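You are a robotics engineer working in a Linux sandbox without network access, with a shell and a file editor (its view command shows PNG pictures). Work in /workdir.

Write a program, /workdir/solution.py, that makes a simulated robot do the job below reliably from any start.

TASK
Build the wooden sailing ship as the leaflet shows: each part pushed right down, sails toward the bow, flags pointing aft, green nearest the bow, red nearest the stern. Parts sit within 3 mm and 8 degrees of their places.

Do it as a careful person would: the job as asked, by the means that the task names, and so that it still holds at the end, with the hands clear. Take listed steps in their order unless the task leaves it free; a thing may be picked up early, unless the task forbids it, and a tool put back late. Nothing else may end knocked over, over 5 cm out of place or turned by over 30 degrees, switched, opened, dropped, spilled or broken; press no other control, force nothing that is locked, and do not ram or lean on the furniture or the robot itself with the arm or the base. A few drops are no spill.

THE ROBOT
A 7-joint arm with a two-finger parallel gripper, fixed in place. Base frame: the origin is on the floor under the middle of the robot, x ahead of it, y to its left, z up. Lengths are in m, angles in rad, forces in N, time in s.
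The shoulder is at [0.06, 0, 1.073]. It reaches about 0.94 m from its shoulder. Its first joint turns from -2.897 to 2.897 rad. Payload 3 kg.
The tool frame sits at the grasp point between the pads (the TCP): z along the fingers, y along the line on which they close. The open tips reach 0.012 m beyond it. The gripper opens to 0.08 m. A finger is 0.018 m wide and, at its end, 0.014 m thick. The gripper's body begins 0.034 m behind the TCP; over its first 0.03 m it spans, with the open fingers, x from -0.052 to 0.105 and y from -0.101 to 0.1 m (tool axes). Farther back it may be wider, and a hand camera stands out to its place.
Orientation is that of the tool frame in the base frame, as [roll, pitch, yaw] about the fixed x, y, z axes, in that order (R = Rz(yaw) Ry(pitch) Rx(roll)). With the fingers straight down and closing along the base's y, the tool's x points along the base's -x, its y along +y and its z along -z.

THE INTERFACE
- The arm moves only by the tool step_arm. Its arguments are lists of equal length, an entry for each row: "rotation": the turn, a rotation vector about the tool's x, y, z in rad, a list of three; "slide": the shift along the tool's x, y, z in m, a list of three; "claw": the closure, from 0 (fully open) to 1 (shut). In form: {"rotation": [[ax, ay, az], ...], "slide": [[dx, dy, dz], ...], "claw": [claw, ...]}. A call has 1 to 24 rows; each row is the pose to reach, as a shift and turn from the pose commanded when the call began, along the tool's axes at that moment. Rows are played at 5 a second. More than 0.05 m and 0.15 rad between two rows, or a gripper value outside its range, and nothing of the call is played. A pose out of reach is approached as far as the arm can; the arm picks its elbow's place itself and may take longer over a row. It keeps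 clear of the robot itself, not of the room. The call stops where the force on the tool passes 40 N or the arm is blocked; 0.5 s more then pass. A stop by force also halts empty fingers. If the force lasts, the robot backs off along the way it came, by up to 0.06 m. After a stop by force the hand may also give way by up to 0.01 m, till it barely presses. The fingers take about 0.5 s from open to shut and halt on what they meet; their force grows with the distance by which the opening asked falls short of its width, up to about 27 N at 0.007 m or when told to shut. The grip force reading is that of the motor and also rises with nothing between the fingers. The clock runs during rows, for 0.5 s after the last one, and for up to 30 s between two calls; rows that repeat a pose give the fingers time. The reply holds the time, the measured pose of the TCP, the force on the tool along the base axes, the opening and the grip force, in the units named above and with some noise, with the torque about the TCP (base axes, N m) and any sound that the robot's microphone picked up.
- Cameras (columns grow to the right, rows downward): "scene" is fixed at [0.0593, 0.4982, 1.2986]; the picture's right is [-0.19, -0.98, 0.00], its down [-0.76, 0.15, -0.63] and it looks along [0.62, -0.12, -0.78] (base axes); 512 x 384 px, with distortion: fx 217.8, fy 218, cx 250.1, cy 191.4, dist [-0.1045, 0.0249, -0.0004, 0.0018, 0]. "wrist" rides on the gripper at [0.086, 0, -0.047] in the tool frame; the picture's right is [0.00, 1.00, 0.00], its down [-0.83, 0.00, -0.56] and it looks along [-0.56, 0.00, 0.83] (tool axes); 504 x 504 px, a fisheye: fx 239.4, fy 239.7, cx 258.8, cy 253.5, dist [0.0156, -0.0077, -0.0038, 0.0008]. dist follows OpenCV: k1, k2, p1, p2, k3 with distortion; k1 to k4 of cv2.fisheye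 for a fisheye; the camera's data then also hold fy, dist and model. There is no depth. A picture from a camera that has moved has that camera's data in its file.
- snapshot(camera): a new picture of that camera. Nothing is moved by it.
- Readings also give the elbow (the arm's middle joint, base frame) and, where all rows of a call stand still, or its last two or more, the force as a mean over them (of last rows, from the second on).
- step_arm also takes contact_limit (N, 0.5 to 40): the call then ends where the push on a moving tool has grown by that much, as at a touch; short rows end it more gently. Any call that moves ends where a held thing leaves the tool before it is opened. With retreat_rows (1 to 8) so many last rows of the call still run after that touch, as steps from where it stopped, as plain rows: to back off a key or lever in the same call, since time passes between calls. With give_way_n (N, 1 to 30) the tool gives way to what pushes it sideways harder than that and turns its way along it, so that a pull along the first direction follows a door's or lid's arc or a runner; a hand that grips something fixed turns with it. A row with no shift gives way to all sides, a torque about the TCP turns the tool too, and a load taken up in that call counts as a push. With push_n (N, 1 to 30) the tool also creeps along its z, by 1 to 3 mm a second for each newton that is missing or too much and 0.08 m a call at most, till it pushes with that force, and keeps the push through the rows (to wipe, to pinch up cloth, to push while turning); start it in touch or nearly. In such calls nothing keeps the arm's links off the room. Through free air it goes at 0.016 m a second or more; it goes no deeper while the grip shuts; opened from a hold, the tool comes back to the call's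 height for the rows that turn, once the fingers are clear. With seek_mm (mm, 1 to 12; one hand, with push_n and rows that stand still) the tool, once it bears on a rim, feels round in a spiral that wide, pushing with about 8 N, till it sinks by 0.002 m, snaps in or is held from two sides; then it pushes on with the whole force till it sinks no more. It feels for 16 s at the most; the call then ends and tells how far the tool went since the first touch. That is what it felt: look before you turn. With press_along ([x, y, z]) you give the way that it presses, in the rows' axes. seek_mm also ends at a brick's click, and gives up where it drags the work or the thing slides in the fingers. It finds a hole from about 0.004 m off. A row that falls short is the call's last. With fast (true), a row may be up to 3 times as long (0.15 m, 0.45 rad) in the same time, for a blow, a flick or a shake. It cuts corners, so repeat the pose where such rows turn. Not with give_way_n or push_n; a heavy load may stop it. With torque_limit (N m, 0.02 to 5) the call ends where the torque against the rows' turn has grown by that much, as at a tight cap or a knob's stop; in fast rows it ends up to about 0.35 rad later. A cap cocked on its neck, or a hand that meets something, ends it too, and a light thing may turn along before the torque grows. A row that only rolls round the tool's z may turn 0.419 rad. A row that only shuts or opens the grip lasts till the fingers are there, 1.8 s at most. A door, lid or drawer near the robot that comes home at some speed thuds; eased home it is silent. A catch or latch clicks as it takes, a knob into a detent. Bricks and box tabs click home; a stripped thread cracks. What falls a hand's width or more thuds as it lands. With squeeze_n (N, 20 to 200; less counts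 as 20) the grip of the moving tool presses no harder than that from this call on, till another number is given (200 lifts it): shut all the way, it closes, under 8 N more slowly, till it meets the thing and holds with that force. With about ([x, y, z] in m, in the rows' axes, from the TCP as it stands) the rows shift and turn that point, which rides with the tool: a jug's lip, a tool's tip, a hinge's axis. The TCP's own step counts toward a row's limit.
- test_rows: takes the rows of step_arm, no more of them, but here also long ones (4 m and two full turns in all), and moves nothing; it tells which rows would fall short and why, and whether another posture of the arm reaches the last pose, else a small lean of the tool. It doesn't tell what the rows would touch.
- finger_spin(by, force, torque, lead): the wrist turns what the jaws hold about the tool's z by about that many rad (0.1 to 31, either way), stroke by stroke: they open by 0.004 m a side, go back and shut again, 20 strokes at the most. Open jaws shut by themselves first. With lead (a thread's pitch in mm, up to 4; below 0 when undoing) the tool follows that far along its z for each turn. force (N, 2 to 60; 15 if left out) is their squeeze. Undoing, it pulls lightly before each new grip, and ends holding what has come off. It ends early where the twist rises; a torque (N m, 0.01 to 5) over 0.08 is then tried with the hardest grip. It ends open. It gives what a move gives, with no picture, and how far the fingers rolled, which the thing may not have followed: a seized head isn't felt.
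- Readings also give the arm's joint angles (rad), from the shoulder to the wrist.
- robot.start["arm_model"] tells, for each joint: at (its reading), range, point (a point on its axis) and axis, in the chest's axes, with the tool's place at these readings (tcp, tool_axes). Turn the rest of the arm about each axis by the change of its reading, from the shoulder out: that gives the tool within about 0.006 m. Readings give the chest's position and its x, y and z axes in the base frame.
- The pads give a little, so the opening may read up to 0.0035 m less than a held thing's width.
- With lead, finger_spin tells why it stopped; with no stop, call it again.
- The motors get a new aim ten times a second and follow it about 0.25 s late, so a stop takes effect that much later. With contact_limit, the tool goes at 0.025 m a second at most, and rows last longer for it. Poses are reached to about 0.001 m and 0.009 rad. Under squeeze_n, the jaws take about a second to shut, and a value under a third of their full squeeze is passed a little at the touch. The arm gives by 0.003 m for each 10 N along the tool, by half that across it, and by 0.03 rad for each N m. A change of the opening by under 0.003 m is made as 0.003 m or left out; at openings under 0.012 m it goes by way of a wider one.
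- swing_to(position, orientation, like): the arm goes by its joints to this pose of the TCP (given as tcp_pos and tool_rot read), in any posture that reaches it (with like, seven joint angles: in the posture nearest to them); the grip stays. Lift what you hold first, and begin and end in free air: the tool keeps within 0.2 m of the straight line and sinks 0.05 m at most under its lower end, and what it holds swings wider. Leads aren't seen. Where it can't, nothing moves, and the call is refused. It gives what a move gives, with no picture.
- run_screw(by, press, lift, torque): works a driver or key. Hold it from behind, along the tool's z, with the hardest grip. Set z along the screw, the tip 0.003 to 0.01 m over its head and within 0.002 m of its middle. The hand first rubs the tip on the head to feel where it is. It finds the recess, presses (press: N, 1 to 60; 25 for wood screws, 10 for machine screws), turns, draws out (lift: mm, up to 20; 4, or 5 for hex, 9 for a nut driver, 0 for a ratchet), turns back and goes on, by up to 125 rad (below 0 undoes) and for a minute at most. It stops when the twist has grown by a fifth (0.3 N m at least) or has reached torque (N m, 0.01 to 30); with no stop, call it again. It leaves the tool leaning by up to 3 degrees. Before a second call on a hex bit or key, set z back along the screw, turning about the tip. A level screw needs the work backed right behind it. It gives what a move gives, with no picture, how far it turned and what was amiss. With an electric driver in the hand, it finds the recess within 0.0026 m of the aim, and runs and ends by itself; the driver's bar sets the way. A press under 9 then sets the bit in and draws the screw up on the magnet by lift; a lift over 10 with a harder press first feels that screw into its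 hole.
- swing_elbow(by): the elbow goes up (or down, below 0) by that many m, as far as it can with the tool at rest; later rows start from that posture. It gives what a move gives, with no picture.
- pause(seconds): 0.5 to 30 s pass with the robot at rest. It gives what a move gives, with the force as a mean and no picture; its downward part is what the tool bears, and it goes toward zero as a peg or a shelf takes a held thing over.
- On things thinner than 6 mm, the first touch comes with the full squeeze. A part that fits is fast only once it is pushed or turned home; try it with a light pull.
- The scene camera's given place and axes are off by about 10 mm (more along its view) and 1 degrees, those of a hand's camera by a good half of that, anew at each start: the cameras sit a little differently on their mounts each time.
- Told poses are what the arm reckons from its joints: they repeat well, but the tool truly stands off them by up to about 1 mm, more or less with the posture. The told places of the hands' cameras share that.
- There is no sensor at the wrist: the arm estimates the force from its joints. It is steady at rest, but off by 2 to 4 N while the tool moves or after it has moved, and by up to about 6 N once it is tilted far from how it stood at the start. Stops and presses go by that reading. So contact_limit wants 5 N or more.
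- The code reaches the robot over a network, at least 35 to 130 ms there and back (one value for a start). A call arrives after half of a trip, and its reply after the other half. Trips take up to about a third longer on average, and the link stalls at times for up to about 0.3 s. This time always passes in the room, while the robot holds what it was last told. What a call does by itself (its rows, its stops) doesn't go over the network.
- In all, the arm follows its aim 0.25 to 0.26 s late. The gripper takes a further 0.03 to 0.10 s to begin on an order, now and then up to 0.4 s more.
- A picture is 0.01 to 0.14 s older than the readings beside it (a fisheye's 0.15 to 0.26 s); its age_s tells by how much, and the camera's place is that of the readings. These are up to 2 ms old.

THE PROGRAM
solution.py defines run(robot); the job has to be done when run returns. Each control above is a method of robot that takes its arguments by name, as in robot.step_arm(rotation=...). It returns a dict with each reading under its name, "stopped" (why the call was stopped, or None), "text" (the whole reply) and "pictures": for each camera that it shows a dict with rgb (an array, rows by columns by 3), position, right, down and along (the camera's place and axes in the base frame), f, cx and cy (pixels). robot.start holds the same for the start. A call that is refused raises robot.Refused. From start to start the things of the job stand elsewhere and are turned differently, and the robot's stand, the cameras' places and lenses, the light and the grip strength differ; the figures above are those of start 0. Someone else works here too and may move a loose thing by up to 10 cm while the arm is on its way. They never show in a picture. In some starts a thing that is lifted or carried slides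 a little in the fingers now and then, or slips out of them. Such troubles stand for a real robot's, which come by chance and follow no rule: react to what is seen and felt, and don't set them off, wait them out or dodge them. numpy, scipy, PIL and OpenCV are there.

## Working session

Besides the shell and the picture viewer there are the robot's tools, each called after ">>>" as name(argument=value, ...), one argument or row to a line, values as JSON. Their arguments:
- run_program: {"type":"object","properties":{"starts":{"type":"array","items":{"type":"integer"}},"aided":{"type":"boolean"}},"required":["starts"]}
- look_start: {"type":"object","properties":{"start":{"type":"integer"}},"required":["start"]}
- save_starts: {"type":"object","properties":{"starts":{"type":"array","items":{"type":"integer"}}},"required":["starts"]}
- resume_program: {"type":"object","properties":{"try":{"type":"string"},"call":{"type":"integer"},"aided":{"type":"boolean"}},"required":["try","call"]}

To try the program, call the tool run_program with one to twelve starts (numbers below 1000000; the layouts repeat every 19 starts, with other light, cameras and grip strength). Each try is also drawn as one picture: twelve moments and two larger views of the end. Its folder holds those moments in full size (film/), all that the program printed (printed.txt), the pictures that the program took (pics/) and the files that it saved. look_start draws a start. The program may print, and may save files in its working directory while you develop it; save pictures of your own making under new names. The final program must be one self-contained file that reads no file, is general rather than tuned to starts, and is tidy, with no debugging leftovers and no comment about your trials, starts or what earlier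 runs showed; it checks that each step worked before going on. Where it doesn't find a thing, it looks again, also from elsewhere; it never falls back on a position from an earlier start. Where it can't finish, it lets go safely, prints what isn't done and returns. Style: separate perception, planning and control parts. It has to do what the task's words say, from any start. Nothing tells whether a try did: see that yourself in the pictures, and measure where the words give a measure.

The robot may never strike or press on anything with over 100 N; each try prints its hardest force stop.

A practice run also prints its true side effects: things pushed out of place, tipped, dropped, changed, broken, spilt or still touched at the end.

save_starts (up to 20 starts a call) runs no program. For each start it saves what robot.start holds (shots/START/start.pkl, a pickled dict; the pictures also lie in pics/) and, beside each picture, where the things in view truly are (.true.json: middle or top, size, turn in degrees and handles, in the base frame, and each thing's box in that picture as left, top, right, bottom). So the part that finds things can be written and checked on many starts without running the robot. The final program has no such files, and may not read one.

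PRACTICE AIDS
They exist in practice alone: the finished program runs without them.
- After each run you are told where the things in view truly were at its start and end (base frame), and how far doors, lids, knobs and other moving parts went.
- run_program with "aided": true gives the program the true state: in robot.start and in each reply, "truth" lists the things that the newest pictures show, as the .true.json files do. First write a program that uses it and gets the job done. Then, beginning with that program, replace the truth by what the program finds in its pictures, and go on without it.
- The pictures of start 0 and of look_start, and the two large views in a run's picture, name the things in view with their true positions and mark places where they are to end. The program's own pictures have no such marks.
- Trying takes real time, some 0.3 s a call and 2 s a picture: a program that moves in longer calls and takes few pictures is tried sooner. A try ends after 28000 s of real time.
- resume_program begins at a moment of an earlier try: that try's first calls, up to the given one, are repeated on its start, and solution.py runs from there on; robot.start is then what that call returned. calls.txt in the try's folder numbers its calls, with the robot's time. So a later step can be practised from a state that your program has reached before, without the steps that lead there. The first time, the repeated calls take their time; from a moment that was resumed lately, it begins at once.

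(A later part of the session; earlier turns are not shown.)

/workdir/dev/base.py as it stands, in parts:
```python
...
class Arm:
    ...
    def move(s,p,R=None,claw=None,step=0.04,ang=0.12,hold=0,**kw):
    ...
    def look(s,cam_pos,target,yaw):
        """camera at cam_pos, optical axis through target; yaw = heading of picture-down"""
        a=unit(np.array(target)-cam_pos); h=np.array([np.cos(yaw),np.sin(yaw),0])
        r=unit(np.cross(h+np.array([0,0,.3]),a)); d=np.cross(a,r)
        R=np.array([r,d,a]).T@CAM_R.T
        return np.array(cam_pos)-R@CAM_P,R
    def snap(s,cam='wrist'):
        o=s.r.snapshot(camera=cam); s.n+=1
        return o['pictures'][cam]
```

View /workdir/tmp/a.png

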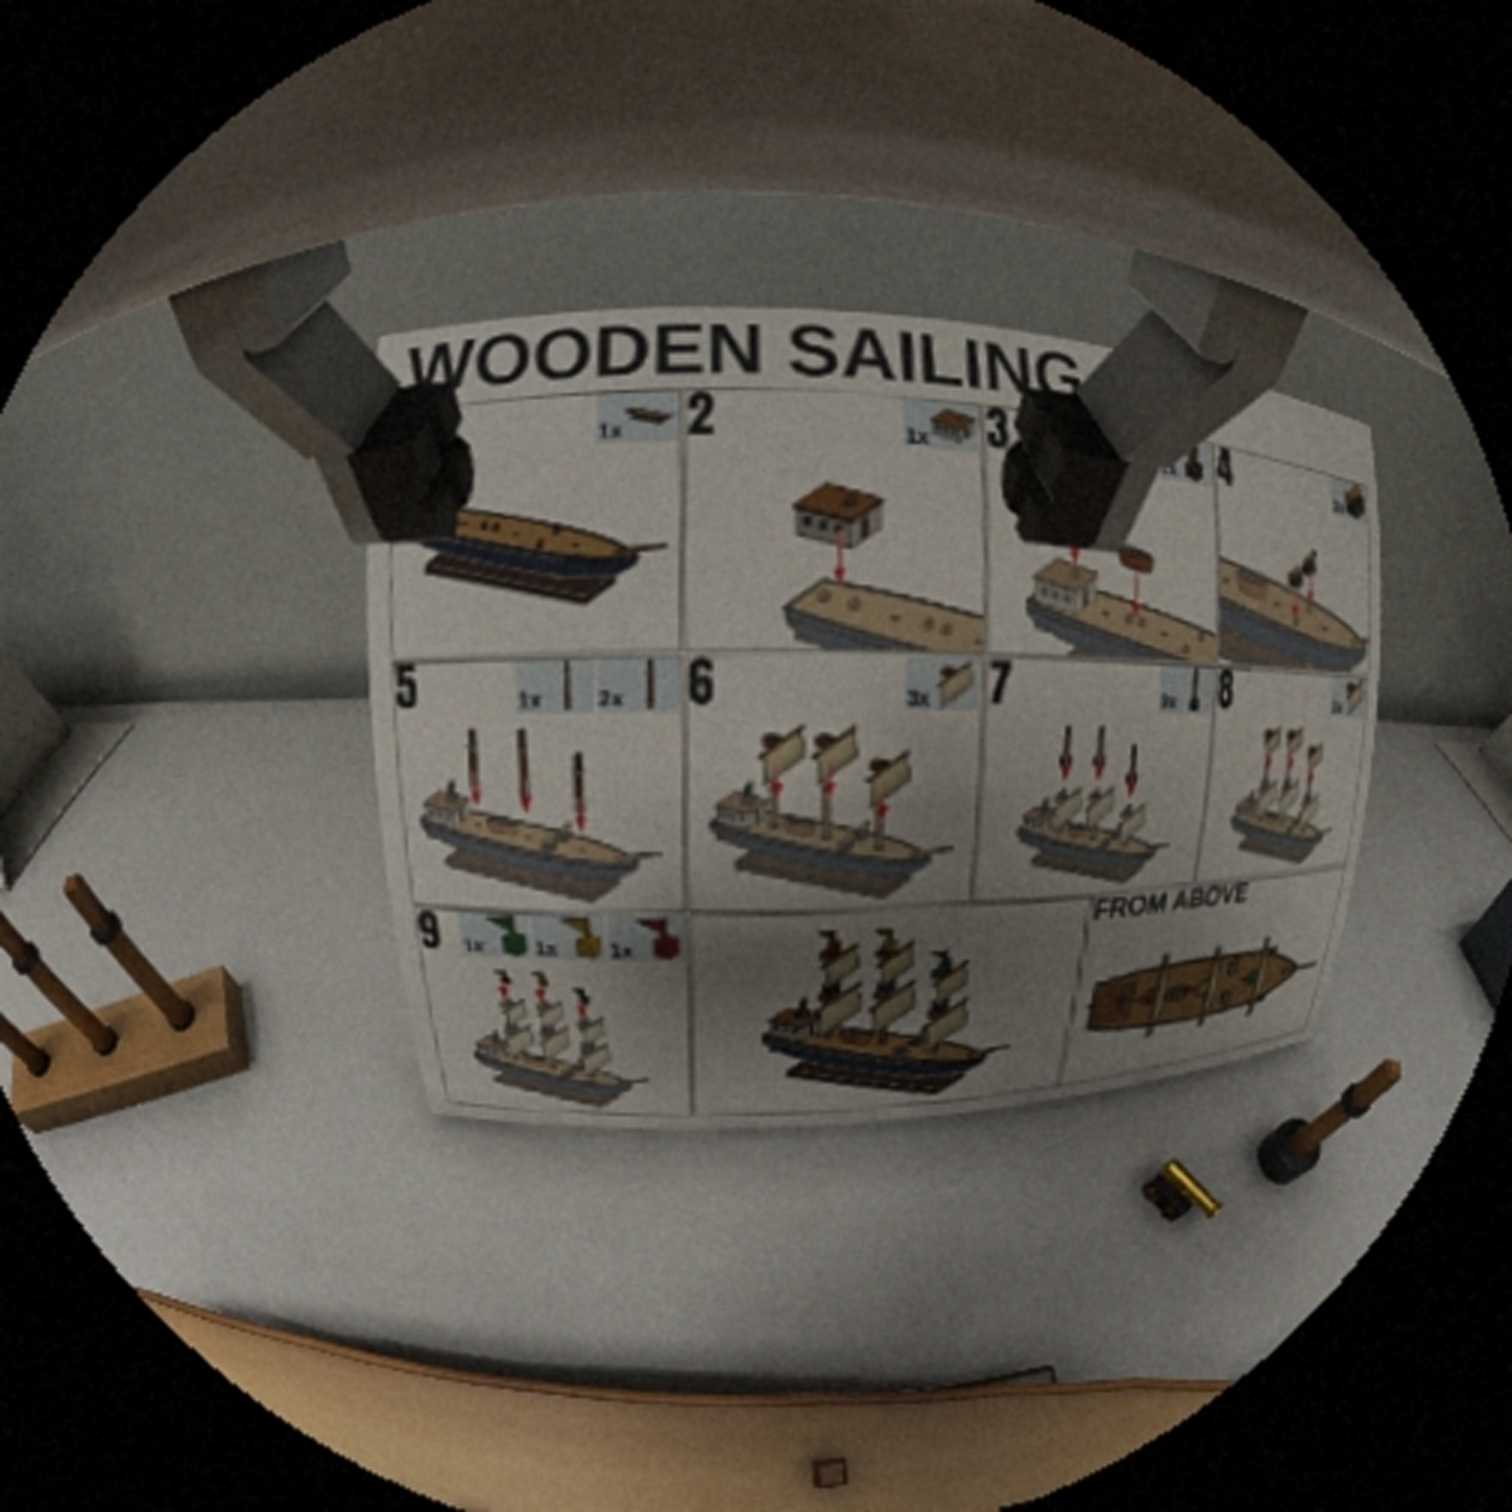

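View /workdir/runs/003_start6/film.png

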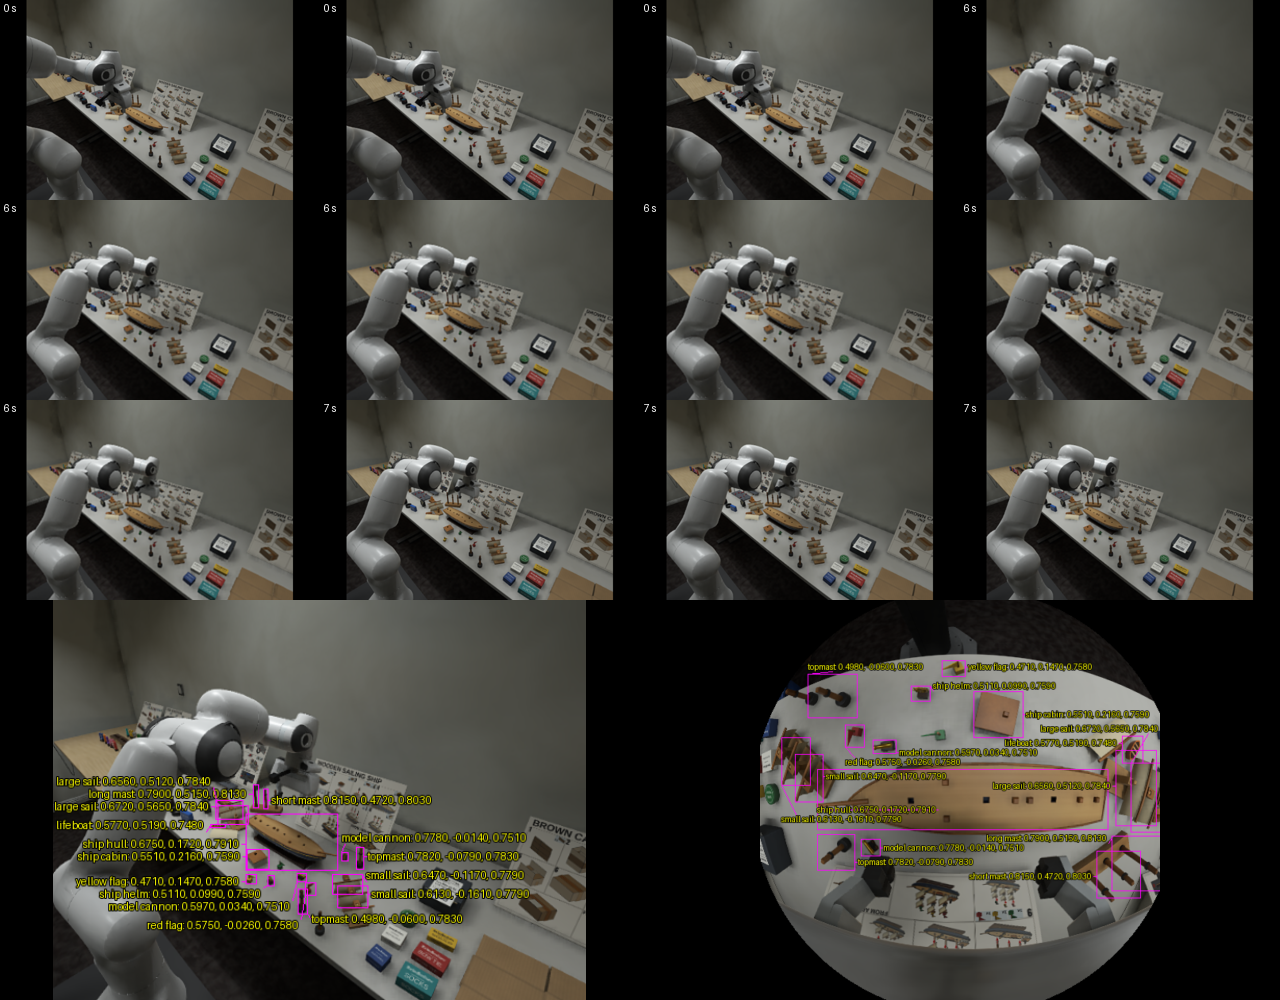

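```bash
cd /workdir; cat > dev/e1.py <<'E'
def run(robot):
    a=Arm(robot)
    n=np.array([-.87,0,.5])
    a.move([0.6,0.17,1.05])
    for y,z in [(0.2,0.93),(0.1,0.93),(0.02,0.93),(0.02,0.81),(0.13,0.81),(0.25,0.85)]:
        t=np.array([0.83+(z-0.74)/1.73,y,z])
        p,R=a.look(t+n*0.14,t,0)
        o=a.move(p,R,hold=2); print(p,o['tcp_pos'],o['force'])
        a.snap()
    a.move(a.p+[-0.05,0,0.12])
    for t in [(0.675,0.29,0.83),(0.675,0.17,0.83),(0.675,0.06,0.83)]:
        t=np.array(t); p,R=a.look(t+[0,0,0.14],t,0)
        o=a.move(p,R,hold=2); print(p,o['tcp_pos'],o['force'])
        a.snap()
E
cat dev/base.py dev/e1.py > solution.py
```

```text
(no output)
```

>>> run_program(
  starts=[6],
)

```text
start 6: the program ran to its end; ended at 24 s after 20 calls; force stops 0; side effects: none; picture: runs/004_start6/film.png
truly, at the start (base frame, m): ship hull middle [0.675, 0.172, 0.791], turned -89.0 degrees; ship cabin middle [0.551, 0.216, 0.759], turned 78.0 degrees; ship helm middle [0.511, 0.099, 0.759], turned 174.0 degrees; lifeboat middle [0.577, 0.519, 0.748], turned -37.0 degrees; model cannon middle [0.597, 0.034, 0.751], turned 5.0 degrees; model cannon middle [0.778, -0.014, 0.751], turned -59.0 degrees; short mast middle [0.815, 0.472, 0.803], turned -59.0 degrees; large sail middle [0.672, 0.565, 0.784], turned -107.0 degrees; topmast middle [0.498, -0.06, 0.783], turned -96.0 degrees; small sail middle [0.647, -0.117, 0.779], turned -128.0 degrees; red flag middle [0.575, -0.026, 0.758], turned 166.0 degrees; long mast middle [0.79, 0.515, 0.813], turned -59.0 degrees; large sail middle [0.656, 0.512, 0.784], turned -107.0 degrees; topmast middle [0.782, -0.079, 0.783], turned 155.0 degrees; small sail middle [0.613, -0.161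, 0.779], turned -128.0 degrees; yellow flag middle [0.471, 0.147, 0.758], turned 113.0 degrees
truly, at the end (base frame, m): ship hull middle [0.675, 0.172, 0.791], turned -89.0 degrees; ship cabin middle [0.551, 0.216, 0.759], turned 78.0 degrees; ship helm middle [0.511, 0.099, 0.759], turned 174.0 degrees; lifeboat middle [0.577, 0.519, 0.748], turned -37.0 degrees; model cannon middle [0.597, 0.034, 0.751], turned 5.0 degrees; model cannon middle [0.778, -0.014, 0.751], turned -59.0 degrees; short mast middle [0.815, 0.472, 0.803], turned -59.0 degrees; topmast middle [0.498, -0.06, 0.783], turned -96.0 degrees; small sail middle [0.647, -0.117, 0.779], turned -128.0 degrees; red flag middle [0.575, -0.026, 0.758], turned 166.0 degrees; large sail middle [0.656, 0.512, 0.784], turned -107.0 degrees; topmast middle [0.782, -0.079, 0.783], turned 155.0 degrees; small sail middle [0.613, -0.161, 0.779], turned -128.0 degrees; yellow flag middle [0.471, 0.147, 0.758], turned 113.0 degrees; short mast middle [0.841, 0.429, 0.803], turned -59.0 degrees; large sail middle [0.567, 0.449, 0.747], turned -146.0 degrees
[0.91592458 0.2        0.99537898] [0.9159, 0.1998, 0.9972] [1.2, 1.6, 0.9]
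[0.91592458 0.1        0.99537898] [0.9156, 0.1001, 0.9953] [1.6, 0.0, 1.9]
[0.91592458 0.02       0.99537898] [0.9159, 0.0204, 0.995] [0.1, 1.0, -0.2]
[0.84656042 0.02       0.87537898] [0.8459, 0.0205, 0.8764] [2.0, 0.0, 0.9]
[0.84656042 0.13       0.87537898] [0.8463, 0.1294, 0.8748] [-0.1, 1.3, -0.7]
[0.8696818  0.25       0.91537898] [0.8709, 0.2503, 0.9158] [0.1, -0.1, -0.5]
[0.7197745 0.29      0.8828185] [0.7456, 0.2799, 0.9242] [-0.7, 0.9, -1.0]
[0.7197745 0.17      0.8828185] [0.7178, 0.1695, 0.8829] [-0.9, 1.4, -1.7]
[0.7197745 0.06      0.8828185] [0.7206, 0.0604, 0.8829] [-0.9, 0.5, -1.0]
```

```bash
cd /workdir; cat > dev/view.py <<'E'
import numpy as np, cv2, json, glob
def load(f):
    d=json.load(open(f[:-4]+'.json')); d={k:(np.array(v) if isinstance(v,list) else v) for k,v in d.items()}
    d['rgb']=cv2.imread(f)[:,:,::-1].copy(); return d
def pics(run,cam='wrist'):
    g=glob.glob(f'/workdir/runs/{run:03d}_*')[0]
    return [load(f) for f in sorted(glob.glob(f'{g}/pics/*_{cam}.png'),key=lambda s:int(s.split('/')[-1].split('_')[0]))]
def proj(c,P):
    Q=(np.asarray(P,float)-c['position'])@np.array([c['right'],c['down'],c['along']]).T
    k=c['dist']
    if c['model']=='fisheye':
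        r=np.hypot(Q[...,0],Q[...,1])+1e-12; t=np.arctan2(r,Q[...,2]); t2=t*t
        s=t*(1+t2*(k[0]+t2*(k[1]+t2*(k[2]+t2*k[3]))))/r
        x,y=Q[...,0]*s,Q[...,1]*s
    else:
        x0,y0=Q[...,0]/Q[...,2],Q[...,1]/Q[...,2]; r2=x0*x0+y0*y0; s=1+r2*(k[0]+r2*(k[1]+r2*k[4]))
        x=x0*s+2*k[2]*x0*y0+k[3]*(r2+2*x0*x0); y=y0*s+k[2]*(r2+2*y0*y0)+2*k[3]*x0*y0
    return np.stack([c['f']*x+c['cx'],c['fy']*y+c['cy']],-1)
def plane(c,o,u,v,w,h,res):
    a,b=np.meshgrid((np.arange(int(w/res))+.5)*res-w/2,(np.arange(int(h/res))+.5)*res-h/2)
    uv=proj(c,np.asarray(o)+a[...,None]*np.asarray(u)+b[...,None]*np.asarray(v)).astype(np.float32)
    return cv2.remap(c['rgb'],uv[...,0],uv[...,1],cv2.INTER_CUBIC)
def facing(c,t,w,h,n,up=(0,0,1)):
    a=np.asarray(t)-c['position']; a/=np.linalg.norm(a); r=np.cross(a,up); r/=np.linalg.norm(r)
    return plane(c,t,r,np.cross(a,r),w,h,w/n)
def bright(im,g=None):
    g=g or 235/np.percentile(im,97); return np.clip(255*(im*g/255.)**0.8,0,255).astype(np.uint8)
def sheet(ims,cols,f='/workdir/tmp/a.png'):
    H=max(i.shape[0] for i in ims); W=max(i.shape[1] for i in ims); rows=-(-len(ims)//cols)
    o=np.zeros((rows*H,cols*W,3),np.uint8)
    for k,i in enumerate(ims): o[k//cols*H:k//cols*H+i.shape[0],k%cols*W:k%cols*W+i.shape[1]]=i
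    cv2.imwrite(f,o[:,:,::-1])
E
cd dev; python3 -c "
from view import *
P=pics(4)[1:]
ims=[]
for c,(y,z) in zip(P,[(0.2,0.93),(0.1,0.93),(0.02,0.93),(0.02,0.81),(0.13,0.81),(0.25,0.85)]):
    ims.append(bright(plane(c,[0.83+(z-0.74)/1.73,y,z],[0,-1,0],[-.5,0,-.866],0.17,0.15,0.00033)))
sheet(ims,3)"
```

```text
(no output)
```

View /workdir/tmp/a.png

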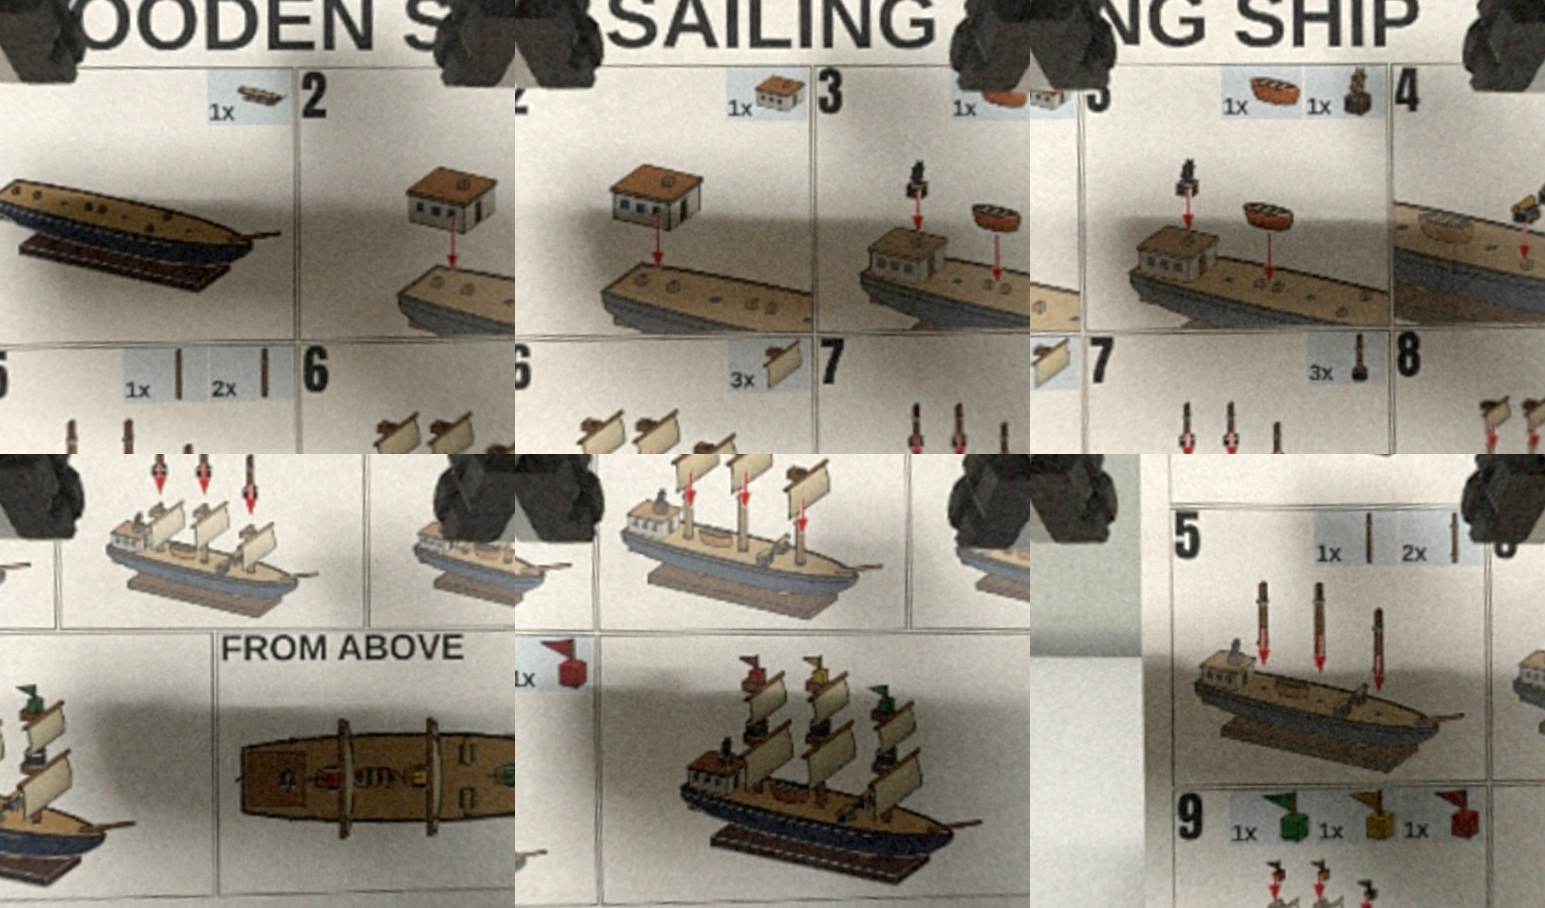

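```bash
cd /workdir/dev; python3 -c "
from view import *
P=pics(4)[-3:]
ims=[]
for c,y in zip(P,[0.3,0.17,0.05]):
    ims.append(bright(plane(c,[0.675,y,0.815],[0,-1,0],[-1,0,0],0.22,0.12,0.0003)))
ims.append(P[1]['rgb'])
sheet(ims,2)"
```

```text
(no output)
```

View /workdir/tmp/a.png

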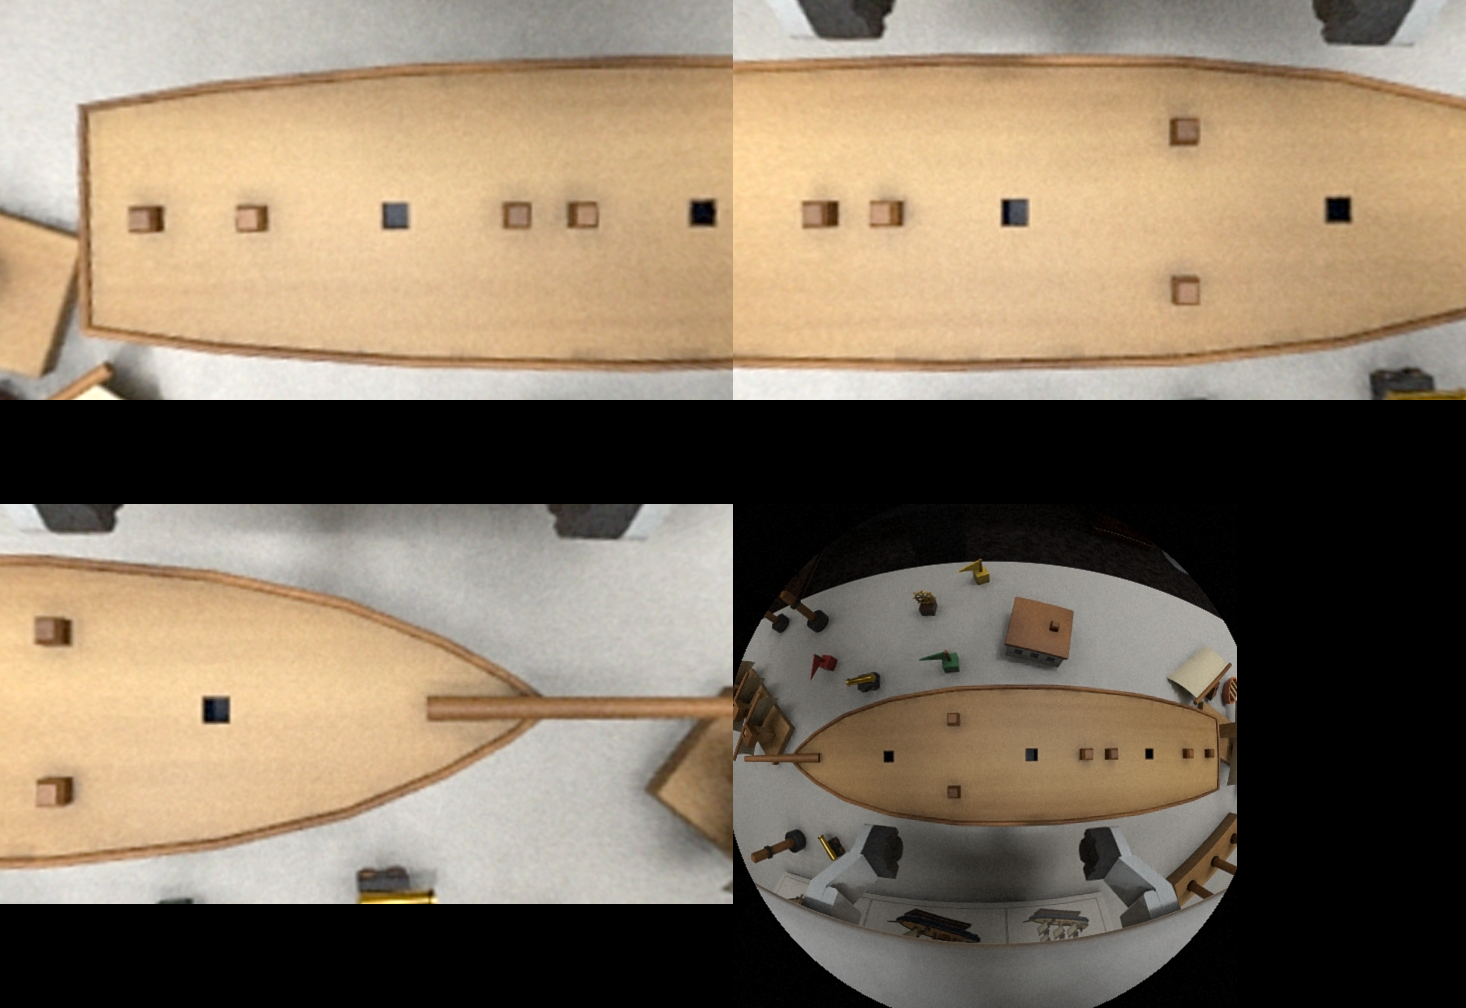

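>>> run_program(
  starts=[6],
)

```text
start 6: the program ran to its end; ended at 208 s after 186 calls; force stops 0; side effects: none; picture: runs/005_start6/film.png
truly, at the start (base frame, m): ship hull middle [0.675, 0.172, 0.791], turned -89.0 degrees; ship cabin middle [0.551, 0.216, 0.759], turned 78.0 degrees; ship helm middle [0.511, 0.099, 0.759], turned 174.0 degrees; lifeboat middle [0.577, 0.519, 0.748], turned -37.0 degrees; model cannon middle [0.597, 0.034, 0.751], turned 5.0 degrees; model cannon middle [0.778, -0.014, 0.751], turned -59.0 degrees; short mast middle [0.815, 0.472, 0.803], turned -59.0 degrees; large sail middle [0.672, 0.565, 0.784], turned -107.0 degrees; topmast middle [0.498, -0.06, 0.783], turned -96.0 degrees; small sail middle [0.647, -0.117, 0.779], turned -128.0 degrees; red flag middle [0.575, -0.026, 0.758], turned 166.0 degrees; long mast middle [0.79, 0.515, 0.813], turned -59.0 degrees; large sail middle [0.656, 0.512, 0.784], turned -107.0 degrees; topmast middle [0.782, -0.079, 0.783], turned 155.0 degrees; small sail middle [0.613, -0.161, 0.779], turned -128.0 degrees; yellow flag middle [0.471, 0.147, 0.758], turned 113.0 degrees
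truly, at the end (base frame, m): ship hull middle [0.675, 0.172, 0.791], turned -89.0 degrees; ship cabin middle [0.551, 0.216, 0.759], turned 78.0 degrees; ship helm middle [0.511, 0.099, 0.759], turned 174.0 degrees; lifeboat middle [0.577, 0.519, 0.748], turned -37.0 degrees; model cannon middle [0.597, 0.034, 0.751], turned 5.0 degrees; model cannon middle [0.778, -0.014, 0.751], turned -59.0 degrees; short mast middle [0.815, 0.472, 0.803], turned -59.0 degrees; large sail middle [0.672, 0.565, 0.784], turned -107.0 degrees; topmast middle [0.498, -0.06, 0.783], turned -96.0 degrees; small sail middle [0.647, -0.117, 0.779], turned -128.0 degrees; red flag middle [0.575, -0.026, 0.758], turned 166.0 degrees; long mast middle [0.79, 0.515, 0.813], turned -59.0 degrees; large sail middle [0.656, 0.512, 0.784], turned -107.0 degrees; topmast middle [0.782, -0.079, 0.783], turned 155.0 degrees; small sail middle [0.613, -0.161, 0.779], turned -128.0 degrees; yellow flag middle [0.471, 0.147, 0.758], turned 113.0 degrees
[-0.0002 -0.0005 -0.0002]
[ 0.0001 -0.0005 -0.0007]
[-0.0003  0.0003 -0.    ]
[ 0.0004  0.0006 -0.0001]
[-0.0005  0.0001 -0.0001]
[ 0.0003  0.0002 -0.0007]
[-0.0064 -0.019   0.0321]
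[-0.0076  0.1297  0.0331]
[ 0.1074 -0.0074  0.1096]
[0.1004 0.0066 0.1021]
[0.0463 0.0133 0.1139]
[0.0696 0.1434 0.118 ]
[0.0669 0.1419 0.1115]
[0.0696 0.1116 0.1136]
[ 0.0004 -0.0001 -0.0004]
[0.0011 0.     0.0005]
[-0.0002  0.0006 -0.0003]
[-0.0002 -0.0011 -0.0004]
[-0.0006 -0.0002 -0.0001]
[ 0.0002  0.0001 -0.0001]
[-0.0005  0.0002  0.0002]
[ 0.0003 -0.0003  0.0001]
[-0.0007  0.0003 -0.    ]
[0.0001 0.0005 0.0011]
[-0.0001 -0.0003  0.0005]
[-0.0007 -0.0007 -0.0002]
[-0.001  -0.0001  0.0999]
[-0.0922 -0.0759  0.0723]
[-0.0911 -0.0781  0.0732]
[-0.0019 -0.0019  0.0729]
[-0.1347  0.045   0.0331]
```

```bash
cd /workdir/dev; head -20 ../runs/005_start6/calls.txt; python3 -c "
from view import *
P=pics(5)[1:]
ims=[]
for i,t in [(14,(0.511,0.099,0.76)),(15,(0.597,0.034,0.752)),(16,(0.597,0.034,0.752)),(17,(0.597,0.034,0.752)),(15,(0.575,-0.026,0.76)),(16,(0.575,-0.026,0.76)),(17,(0.575,-0.026,0.76)),(17,(0.511,0.099,0.76))]:
    ims.append(bright(facing(P[i],t,0.055,0.055,380)))
for i,t in [(18,(0.498,-0.06,0.785)),(23,(0.577,0.519,0.748)),(24,(0.577,0.519,0.748)),(25,(0.577,0.519,0.748))]:
    ims.append(bright(facing(P[i],t,0.085,0.085,380)))
sheet(ims,4)
ims=[]
for i in (19,20,21,22):
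    ims.append(bright(facing(P[i],(0.613,-0.161,0.775),0.15,0.15,500)))
for i in (23,24):
    ims.append(bright(facing(P[i],(0.567,0.449,0.755),0.15,0.15,500)))
sheet(ims,3,'../tmp/b.png')
"
```

```text
1 0.8 s step_arm
2 3.4 s step_arm
3 4.9 s step_arm
4 5.0 s snapshot
5 5.8 s step_arm
6 7.3 s step_arm
7 8.7 s step_arm
8 8.8 s snapshot
9 9.7 s step_arm
10 12.5 s step_arm
11 13.9 s step_arm
12 14.1 s snapshot
13 14.9 s step_arm
14 16.4 s step_arm
15 17.8 s step_arm
16 17.9 s snapshot
17 18.8 s step_arm
18 21.6 s step_arm
19 23.0 s step_arm
20 23.1 s snapshot
```

View /workdir/tmp/a.png

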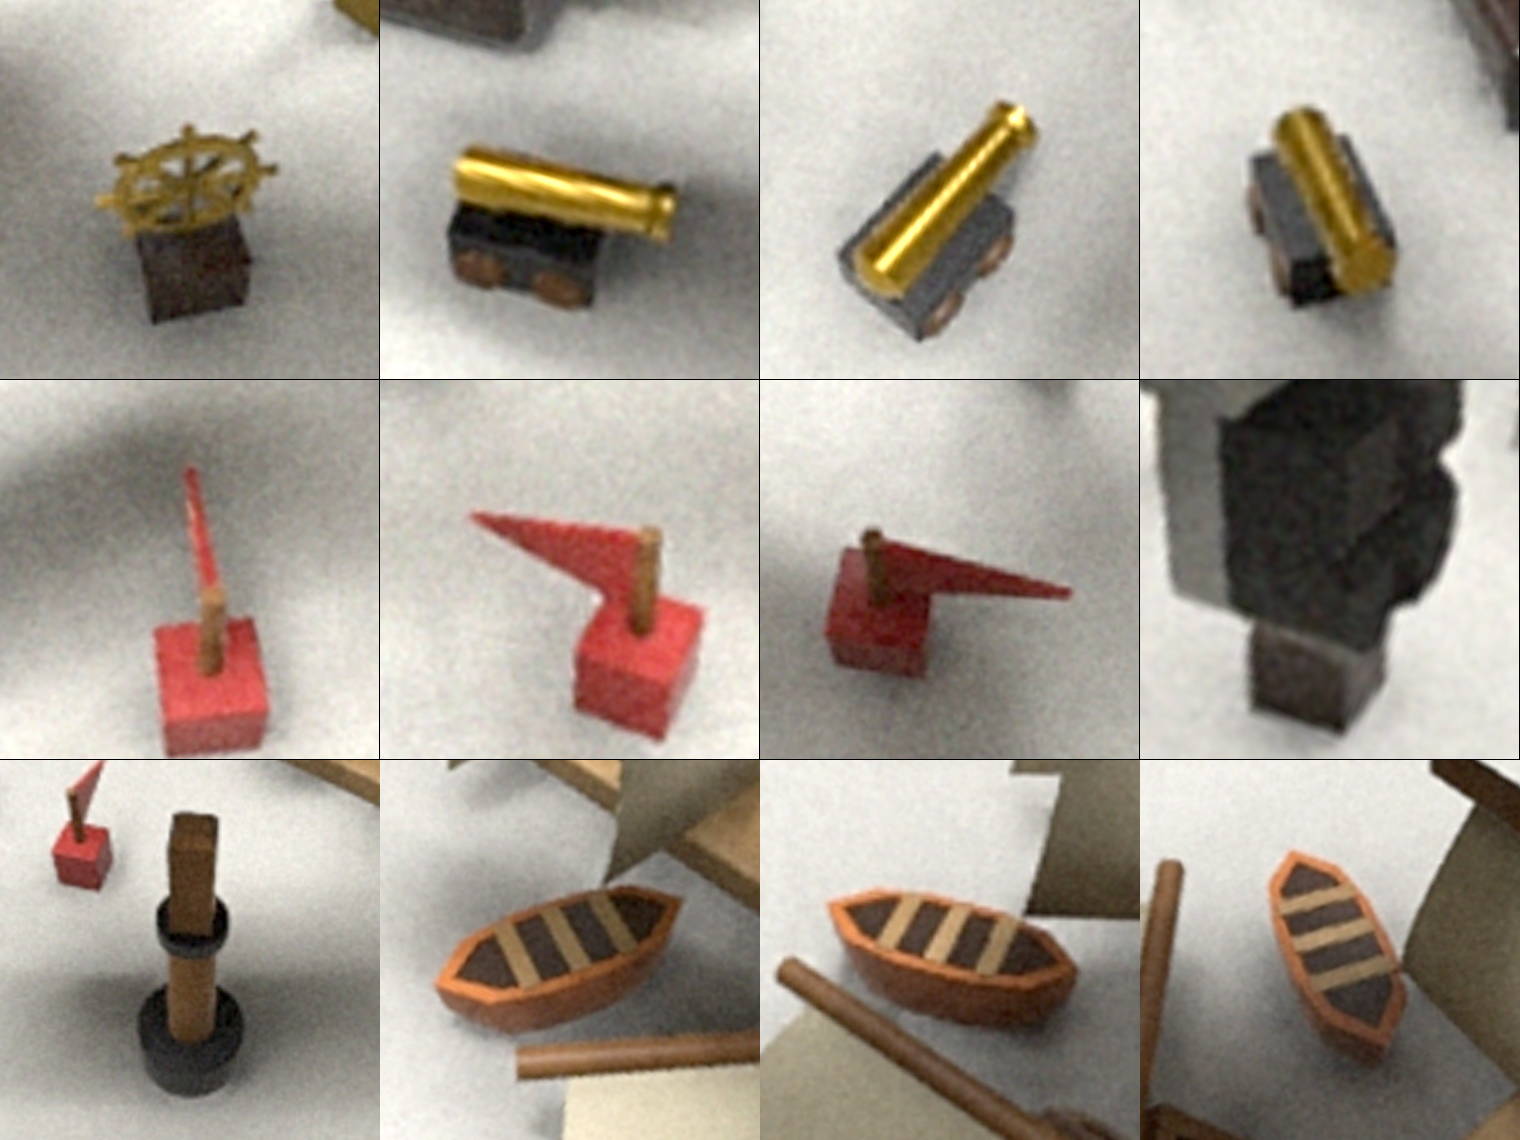

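View /workdir/tmp/b.png

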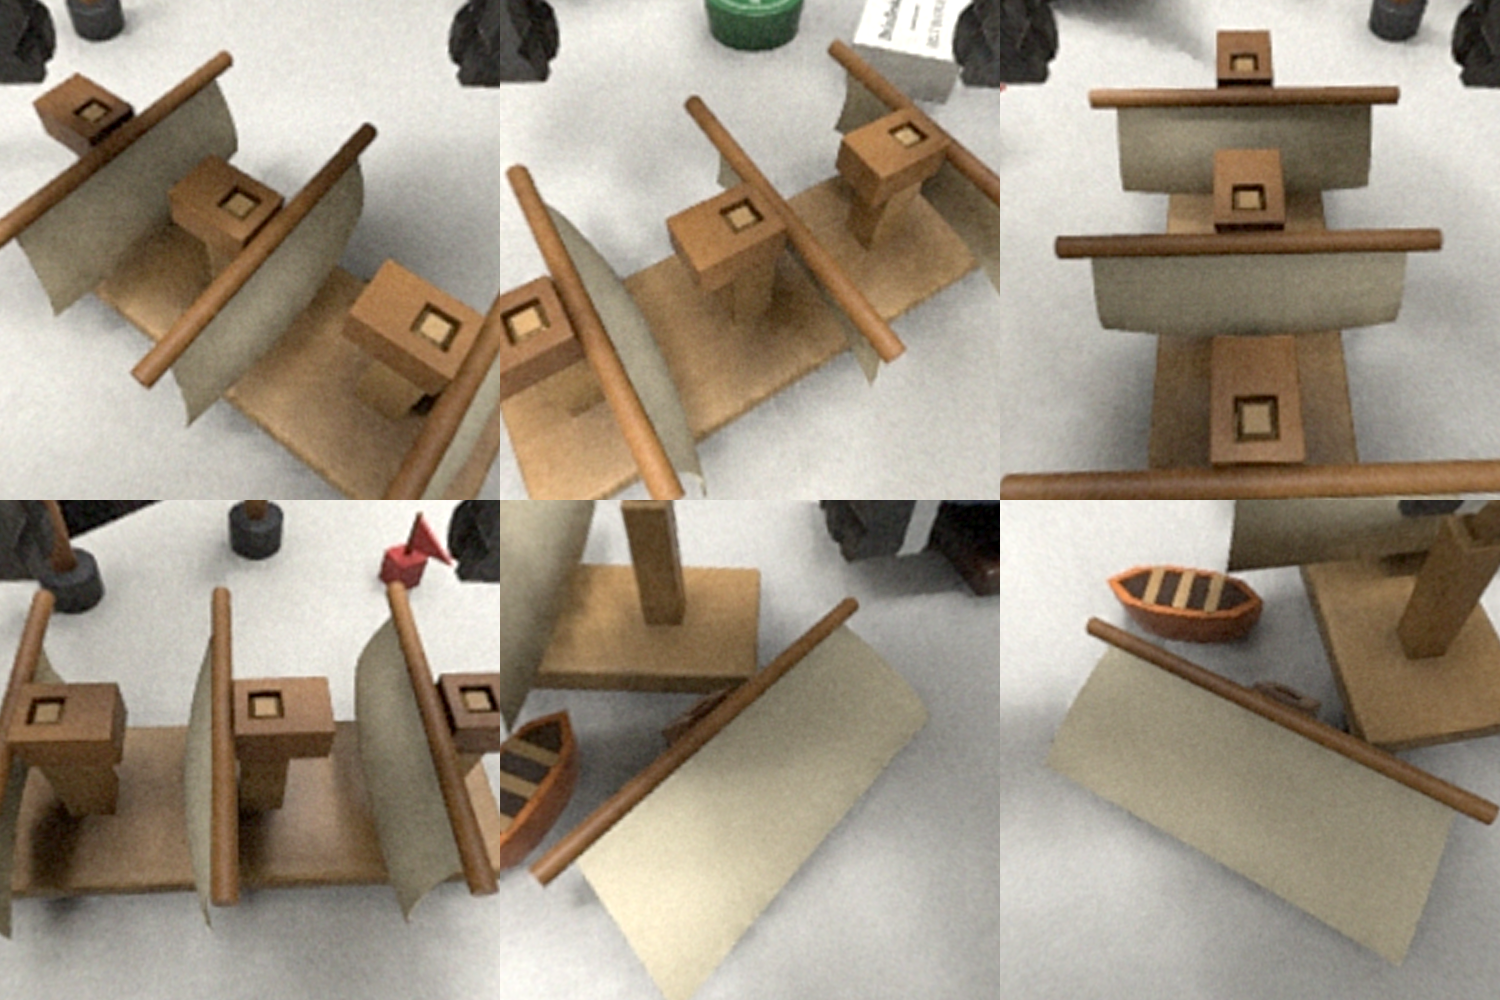

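>>> save_starts(
  starts=[19,20,21,22,23,24,25,26,27,28,29,30,31,32,33,34,35,36,37],
)

```text
shots/19: start.pkl, pics/000_scene.true.json, pics/000_wrist.true.json
shots/20: start.pkl, pics/000_scene.true.json, pics/000_wrist.true.json
shots/21: start.pkl, pics/000_scene.true.json, pics/000_wrist.true.json
shots/22: start.pkl, pics/000_scene.true.json, pics/000_wrist.true.json
shots/23: start.pkl, pics/000_scene.true.json, pics/000_wrist.true.json
shots/24: start.pkl, pics/000_scene.true.json, pics/000_wrist.true.json
shots/25: start.pkl, pics/000_scene.true.json, pics/000_wrist.true.json
shots/26: start.pkl, pics/000_scene.true.json, pics/000_wrist.true.json
shots/27: start.pkl, pics/000_scene.true.json, pics/000_wrist.true.json
shots/28: start.pkl, pics/000_scene.true.json, pics/000_wrist.true.json
shots/29: start.pkl, pics/000_scene.true.json, pics/000_wrist.true.json
shots/30: start.pkl, pics/000_scene.true.json, pics/000_wrist.true.json
shots/31: start.pkl, pics/000_scene.true.json, pics/000_wrist.true.json
shots/32: start.pkl, pics/000_scene.true.json, pics/000_wrist.true.json
shots/33: start.pkl, pics/000_scene.true.json, pics/000_wrist.true.json
shots/34: start.pkl, pics/000_scene.true.json, pics/000_wrist.true.json
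shots/35: start.pkl, pics/000_scene.true.json, pics/000_wrist.true.json
shots/36: start.pkl, pics/000_scene.true.json, pics/000_wrist.true.json
shots/37: start.pkl, pics/000_scene.true.json, pics/000_wrist.true.json
```

```bash
cd /workdir
python3 -c "
import json,glob,pickle
def th(s):
    seen={}
    for c in ['scene','wrist']:
        d=json.load(open(f'shots/{s}/pics/000_{c}.true.json'))
        for t in d['things']: seen[(t['name'],tuple(t['centre']))]=t
    return seen
for s in range(19):
  for k in (s,s+19):
    p=pickle.load(open(f'shots/{k}/start.pkl','rb')); w=p['pictures']['wrist']
    print(k,p['tcp_pos'],p['arm_model']['point'][0],round(p['chest position'][2],3),w['f'],w['cx'],[(t['name'][:1],t['centre'],t['tilt']) for k,t in sorted(th(k).items()) if t['tilt'] or t['name']=='ship hull'])
" | sed 's/, /,/g'
```

```text
0 [0.4011,0.0268,1.0843] [0.06,0.0,0.0] 1.073 239.4 258.8 [('s',[0.642,0.427,0.791],0),('s',[0.587,0.169,0.756],20)]
19 [0.4888,0.0399,1.075] [0.06,0.0,0.0] 1.073 239.4 258.8 [('s',[0.642,0.427,0.791],0),('s',[0.587,0.169,0.756],20)]
1 [0.27,0.4012,1.0157] [0.06,0.0,0.0] 1.073 239.4 258.8 [('l',[-0.008,0.708,0.772],163),('s',[0.352,0.564,0.791],0),('s',[0.298,0.239,0.748],43)]
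20 [0.3542,0.4296,1.0543] [0.06,0.0,0.0] 1.073 239.4 258.8 [('l',[-0.008,0.708,0.772],163),('s',[0.352,0.564,0.791],0),('s',[0.298,0.239,0.748],43)]
2 [0.0564,0.4901,1.1135] [0.06,0.0,0.0] 1.073 239.4 258.8 [('s',[0.427,0.492,0.791],0),('s',[0.358,0.196,0.761],180)]
21 [0.1168,0.4296,1.0479] [0.06,0.0,0.0] 1.073 239.4 258.8 [('s',[0.427,0.492,0.791],0),('s',[0.358,0.196,0.761],180)]
3 [0.4912,0.0321,1.0126] [0.06,0.0,0.0] 1.073 239.4 258.8 [('l',[0.447,0.524,0.757],44),('l',[0.468,0.604,0.747],51),('s',[0.649,0.155,0.791],0),('s',[0.448,-0.064,0.748],43)]
22 [0.3984,0.1752,1.1024] [0.06,0.0,0.0] 1.073 239.4 258.8 [('l',[0.448,0.524,0.757],44),('l',[0.468,0.604,0.747],51),('s',[0.649,0.155,0.791],0),('s',[0.448,-0.065,0.748],43)]
4 [0.0551,0.5506,1.0692] [0.06,0.0,0.0] 1.073 239.4 258.8 [('s',[0.408,0.494,0.791],0),('s',[0.366,0.239,0.748],43)]
23 [0.4358,0.2921,1.0998] [0.06,0.0,0.0] 1.073 239.4 258.8 [('s',[0.408,0.494,0.791],0),('s',[0.366,0.239,0.748],43)]
5 [0.0971,0.3776,1.1018] [0.06,0.0,0.0] 1.073 239.4 258.8 [('s',[0.38,0.467,0.791],0),('s',[0.328,0.249,0.748],43)]
24 [-0.0856,0.4772,1.0747] [0.06,0.0,0.0] 1.073 239.4 258.8 [('s',[0.38,0.467,0.791],0),('s',[0.328,0.249,0.748],43)]
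6 [0.4032,0.0776,1.0708] [0.06,0.0,0.0] 1.073 239.4 258.8 [('s',[0.675,0.172,0.791],0)]
25 [0.4208,0.3603,1.0542] [0.06,0.0,0.0] 1.073 239.4 258.8 [('s',[0.675,0.172,0.791],0)]
7 [0.3956,0.2799,1.028] [0.06,0.0,0.0] 1.073 239.4 258.8 [('s',[0.534,0.456,0.791],0),('s',[0.572,0.205,0.754],27)]
26 [0.3793,0.3028,1.0822] [0.06,0.0,0.0] 1.073 239.4 258.8 [('s',[0.534,0.456,0.791],0),('s',[0.572,0.205,0.754],27)]
8 [0.3176,0.4095,1.0715] [0.06,0.0,0.0] 1.073 239.4 258.8 [('s',[0.401,0.473,0.791],0),('s',[0.369,0.215,0.748],43)]
27 [0.4033,0.0802,1.0836] [0.06,0.0,0.0] 1.073 239.4 258.8 [('s',[0.401,0.473,0.791],0),('s',[0.369,0.215,0.748],43)]
9 [0.4017,0.2264,1.0938] [0.06,0.0,0.0] 1.073 239.4 258.8 [('l',[-0.008,0.661,0.761],90),('s',[0.467,0.549,0.791],0),('s',[0.42,0.231,0.748],43),('s',[0.61,0.254,0.748],43)]
28 [0.0452,0.4958,1.0533] [0.06,0.0,0.0] 1.073 239.4 258.8 [('l',[-0.008,0.661,0.761],90),('s',[0.467,0.549,0.791],0),('s',[0.42,0.231,0.748],43),('s',[0.61,0.254,0.748],43)]
10 [0.3878,0.1344,1.1036] [0.06,0.0,0.0] 1.073 239.4 258.8 [('l',[0.132,0.573,0.785],7),('l',[0.193,0.655,0.75],56),('s',[0.498,0.492,0.791],0),('s',[0.459,0.202,0.748],43),('s',[0.607,0.27,0.748],43)]
29 [0.4363,0.1292,1.0623] [0.06,0.0,0.0] 1.073 239.4 258.8 [('l',[0.132,0.573,0.785],7),('l',[0.193,0.655,0.75],56),('s',[0.498,0.492,0.791],0),('s',[0.459,0.202,0.748],43),('s',[0.607,0.27,0.748],43)]
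11 [0.463,0.0332,1.0532] [0.06,0.0,0.0] 1.073 239.4 258.8 [('s',[0.547,0.452,0.791],0),('s',[0.533,0.214,0.748],43)]
30 [0.3773,0.4135,1.0275] [0.06,0.0,0.0] 1.073 239.4 258.8 [('s',[0.547,0.452,0.791],0),('s',[0.533,0.214,0.748],43)]
12 [0.352,0.3342,1.0559] [0.06,0.0,0.0] 1.073 239.4 258.8 [('l',[0.109,0.762,0.766],180),('s',[0.52,0.542,0.791],0),('s',[0.488,0.247,0.748],43)]
31 [0.0083,0.3782,1.0224] [0.06,0.0,0.0] 1.073 239.4 258.8 [('l',[0.109,0.762,0.766],180),('s',[0.52,0.542,0.791],0),('s',[0.488,0.247,0.748],43)]
13 [0.0326,0.5458,1.1017] [0.06,0.0,0.0] 1.073 239.4 258.8 [('s',[0.515,0.455,0.791],0),('s',[0.487,0.198,0.748],43)]
32 [0.3487,0.3047,1.1117] [0.06,0.0,0.0] 1.073 239.4 258.8 [('s',[0.515,0.455,0.791],0),('s',[0.487,0.198,0.748],43)]
14 [0.057,0.3821,1.107] [0.06,0.0,0.0] 1.073 239.4 258.8 [('l',[0.214,0.769,0.747],51),('s',[0.534,0.527,0.791],0),('s',[0.562,0.233,0.754],27)]
33 [0.2238,0.482,1.0464] [0.06,0.0,0.0] 1.073 239.4 258.8 [('l',[0.214,0.769,0.747],51),('s',[0.534,0.527,0.791],0),('s',[0.562,0.233,0.754],27)]
15 [0.0706,0.4734,1.0378] [0.06,0.0,0.0] 1.073 239.4 258.8 [('l',[0.132,0.689,0.766],180),('s',[0.453,0.409,0.791],0),('s',[0.365,0.159,0.761],180)]
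34 [0.0221,0.4839,1.1176] [0.06,0.0,0.0] 1.073 239.4 258.8 [('l',[0.132,0.689,0.766],180),('s',[0.453,0.409,0.791],0),('s',[0.365,0.159,0.761],180)]
16 [0.1009,0.4001,1.1043] [0.06,0.0,0.0] 1.073 239.4 258.8 [('s',[0.628,0.434,0.791],0),('s',[0.629,0.24,0.761],90)]
35 [0.4443,0.1818,1.1128] [0.06,0.0,0.0] 1.073 239.4 258.8 [('s',[0.628,0.434,0.791],0),('s',[0.629,0.24,0.761],90)]
17 [0.4073,0.3695,1.1177] [0.06,0.0,0.0] 1.073 239.4 258.8 [('l',[0.165,0.71,0.747],51),('s',[0.504,0.514,0.791],0),('s',[0.517,0.16,0.761],180),('s',[0.545,0.312,0.748],43)]
36 [0.3365,0.4304,1.098] [0.06,0.0,0.0] 1.073 239.4 258.8 [('l',[0.165,0.71,0.747],51),('s',[0.504,0.514,0.791],0),('s',[0.517,0.16,0.761],180),('s',[0.545,0.312,0.748],43)]
18 [0.4331,0.2186,1.0511] [0.06,0.0,0.0] 1.073 239.4 258.8 [('l',[0.027,0.712,0.754],37),('s',[0.459,0.535,0.791],0),('s',[0.49,0.272,0.748],43)]
37 [0.2222,0.3902,1.1011] [0.06,0.0,0.0] 1.073 239.4 258.8 [('l',[0.027,0.712,0.754],37),('s',[0.459,0.535,0.791],0),('s',[0.49,0.272,0.748],43)]
```

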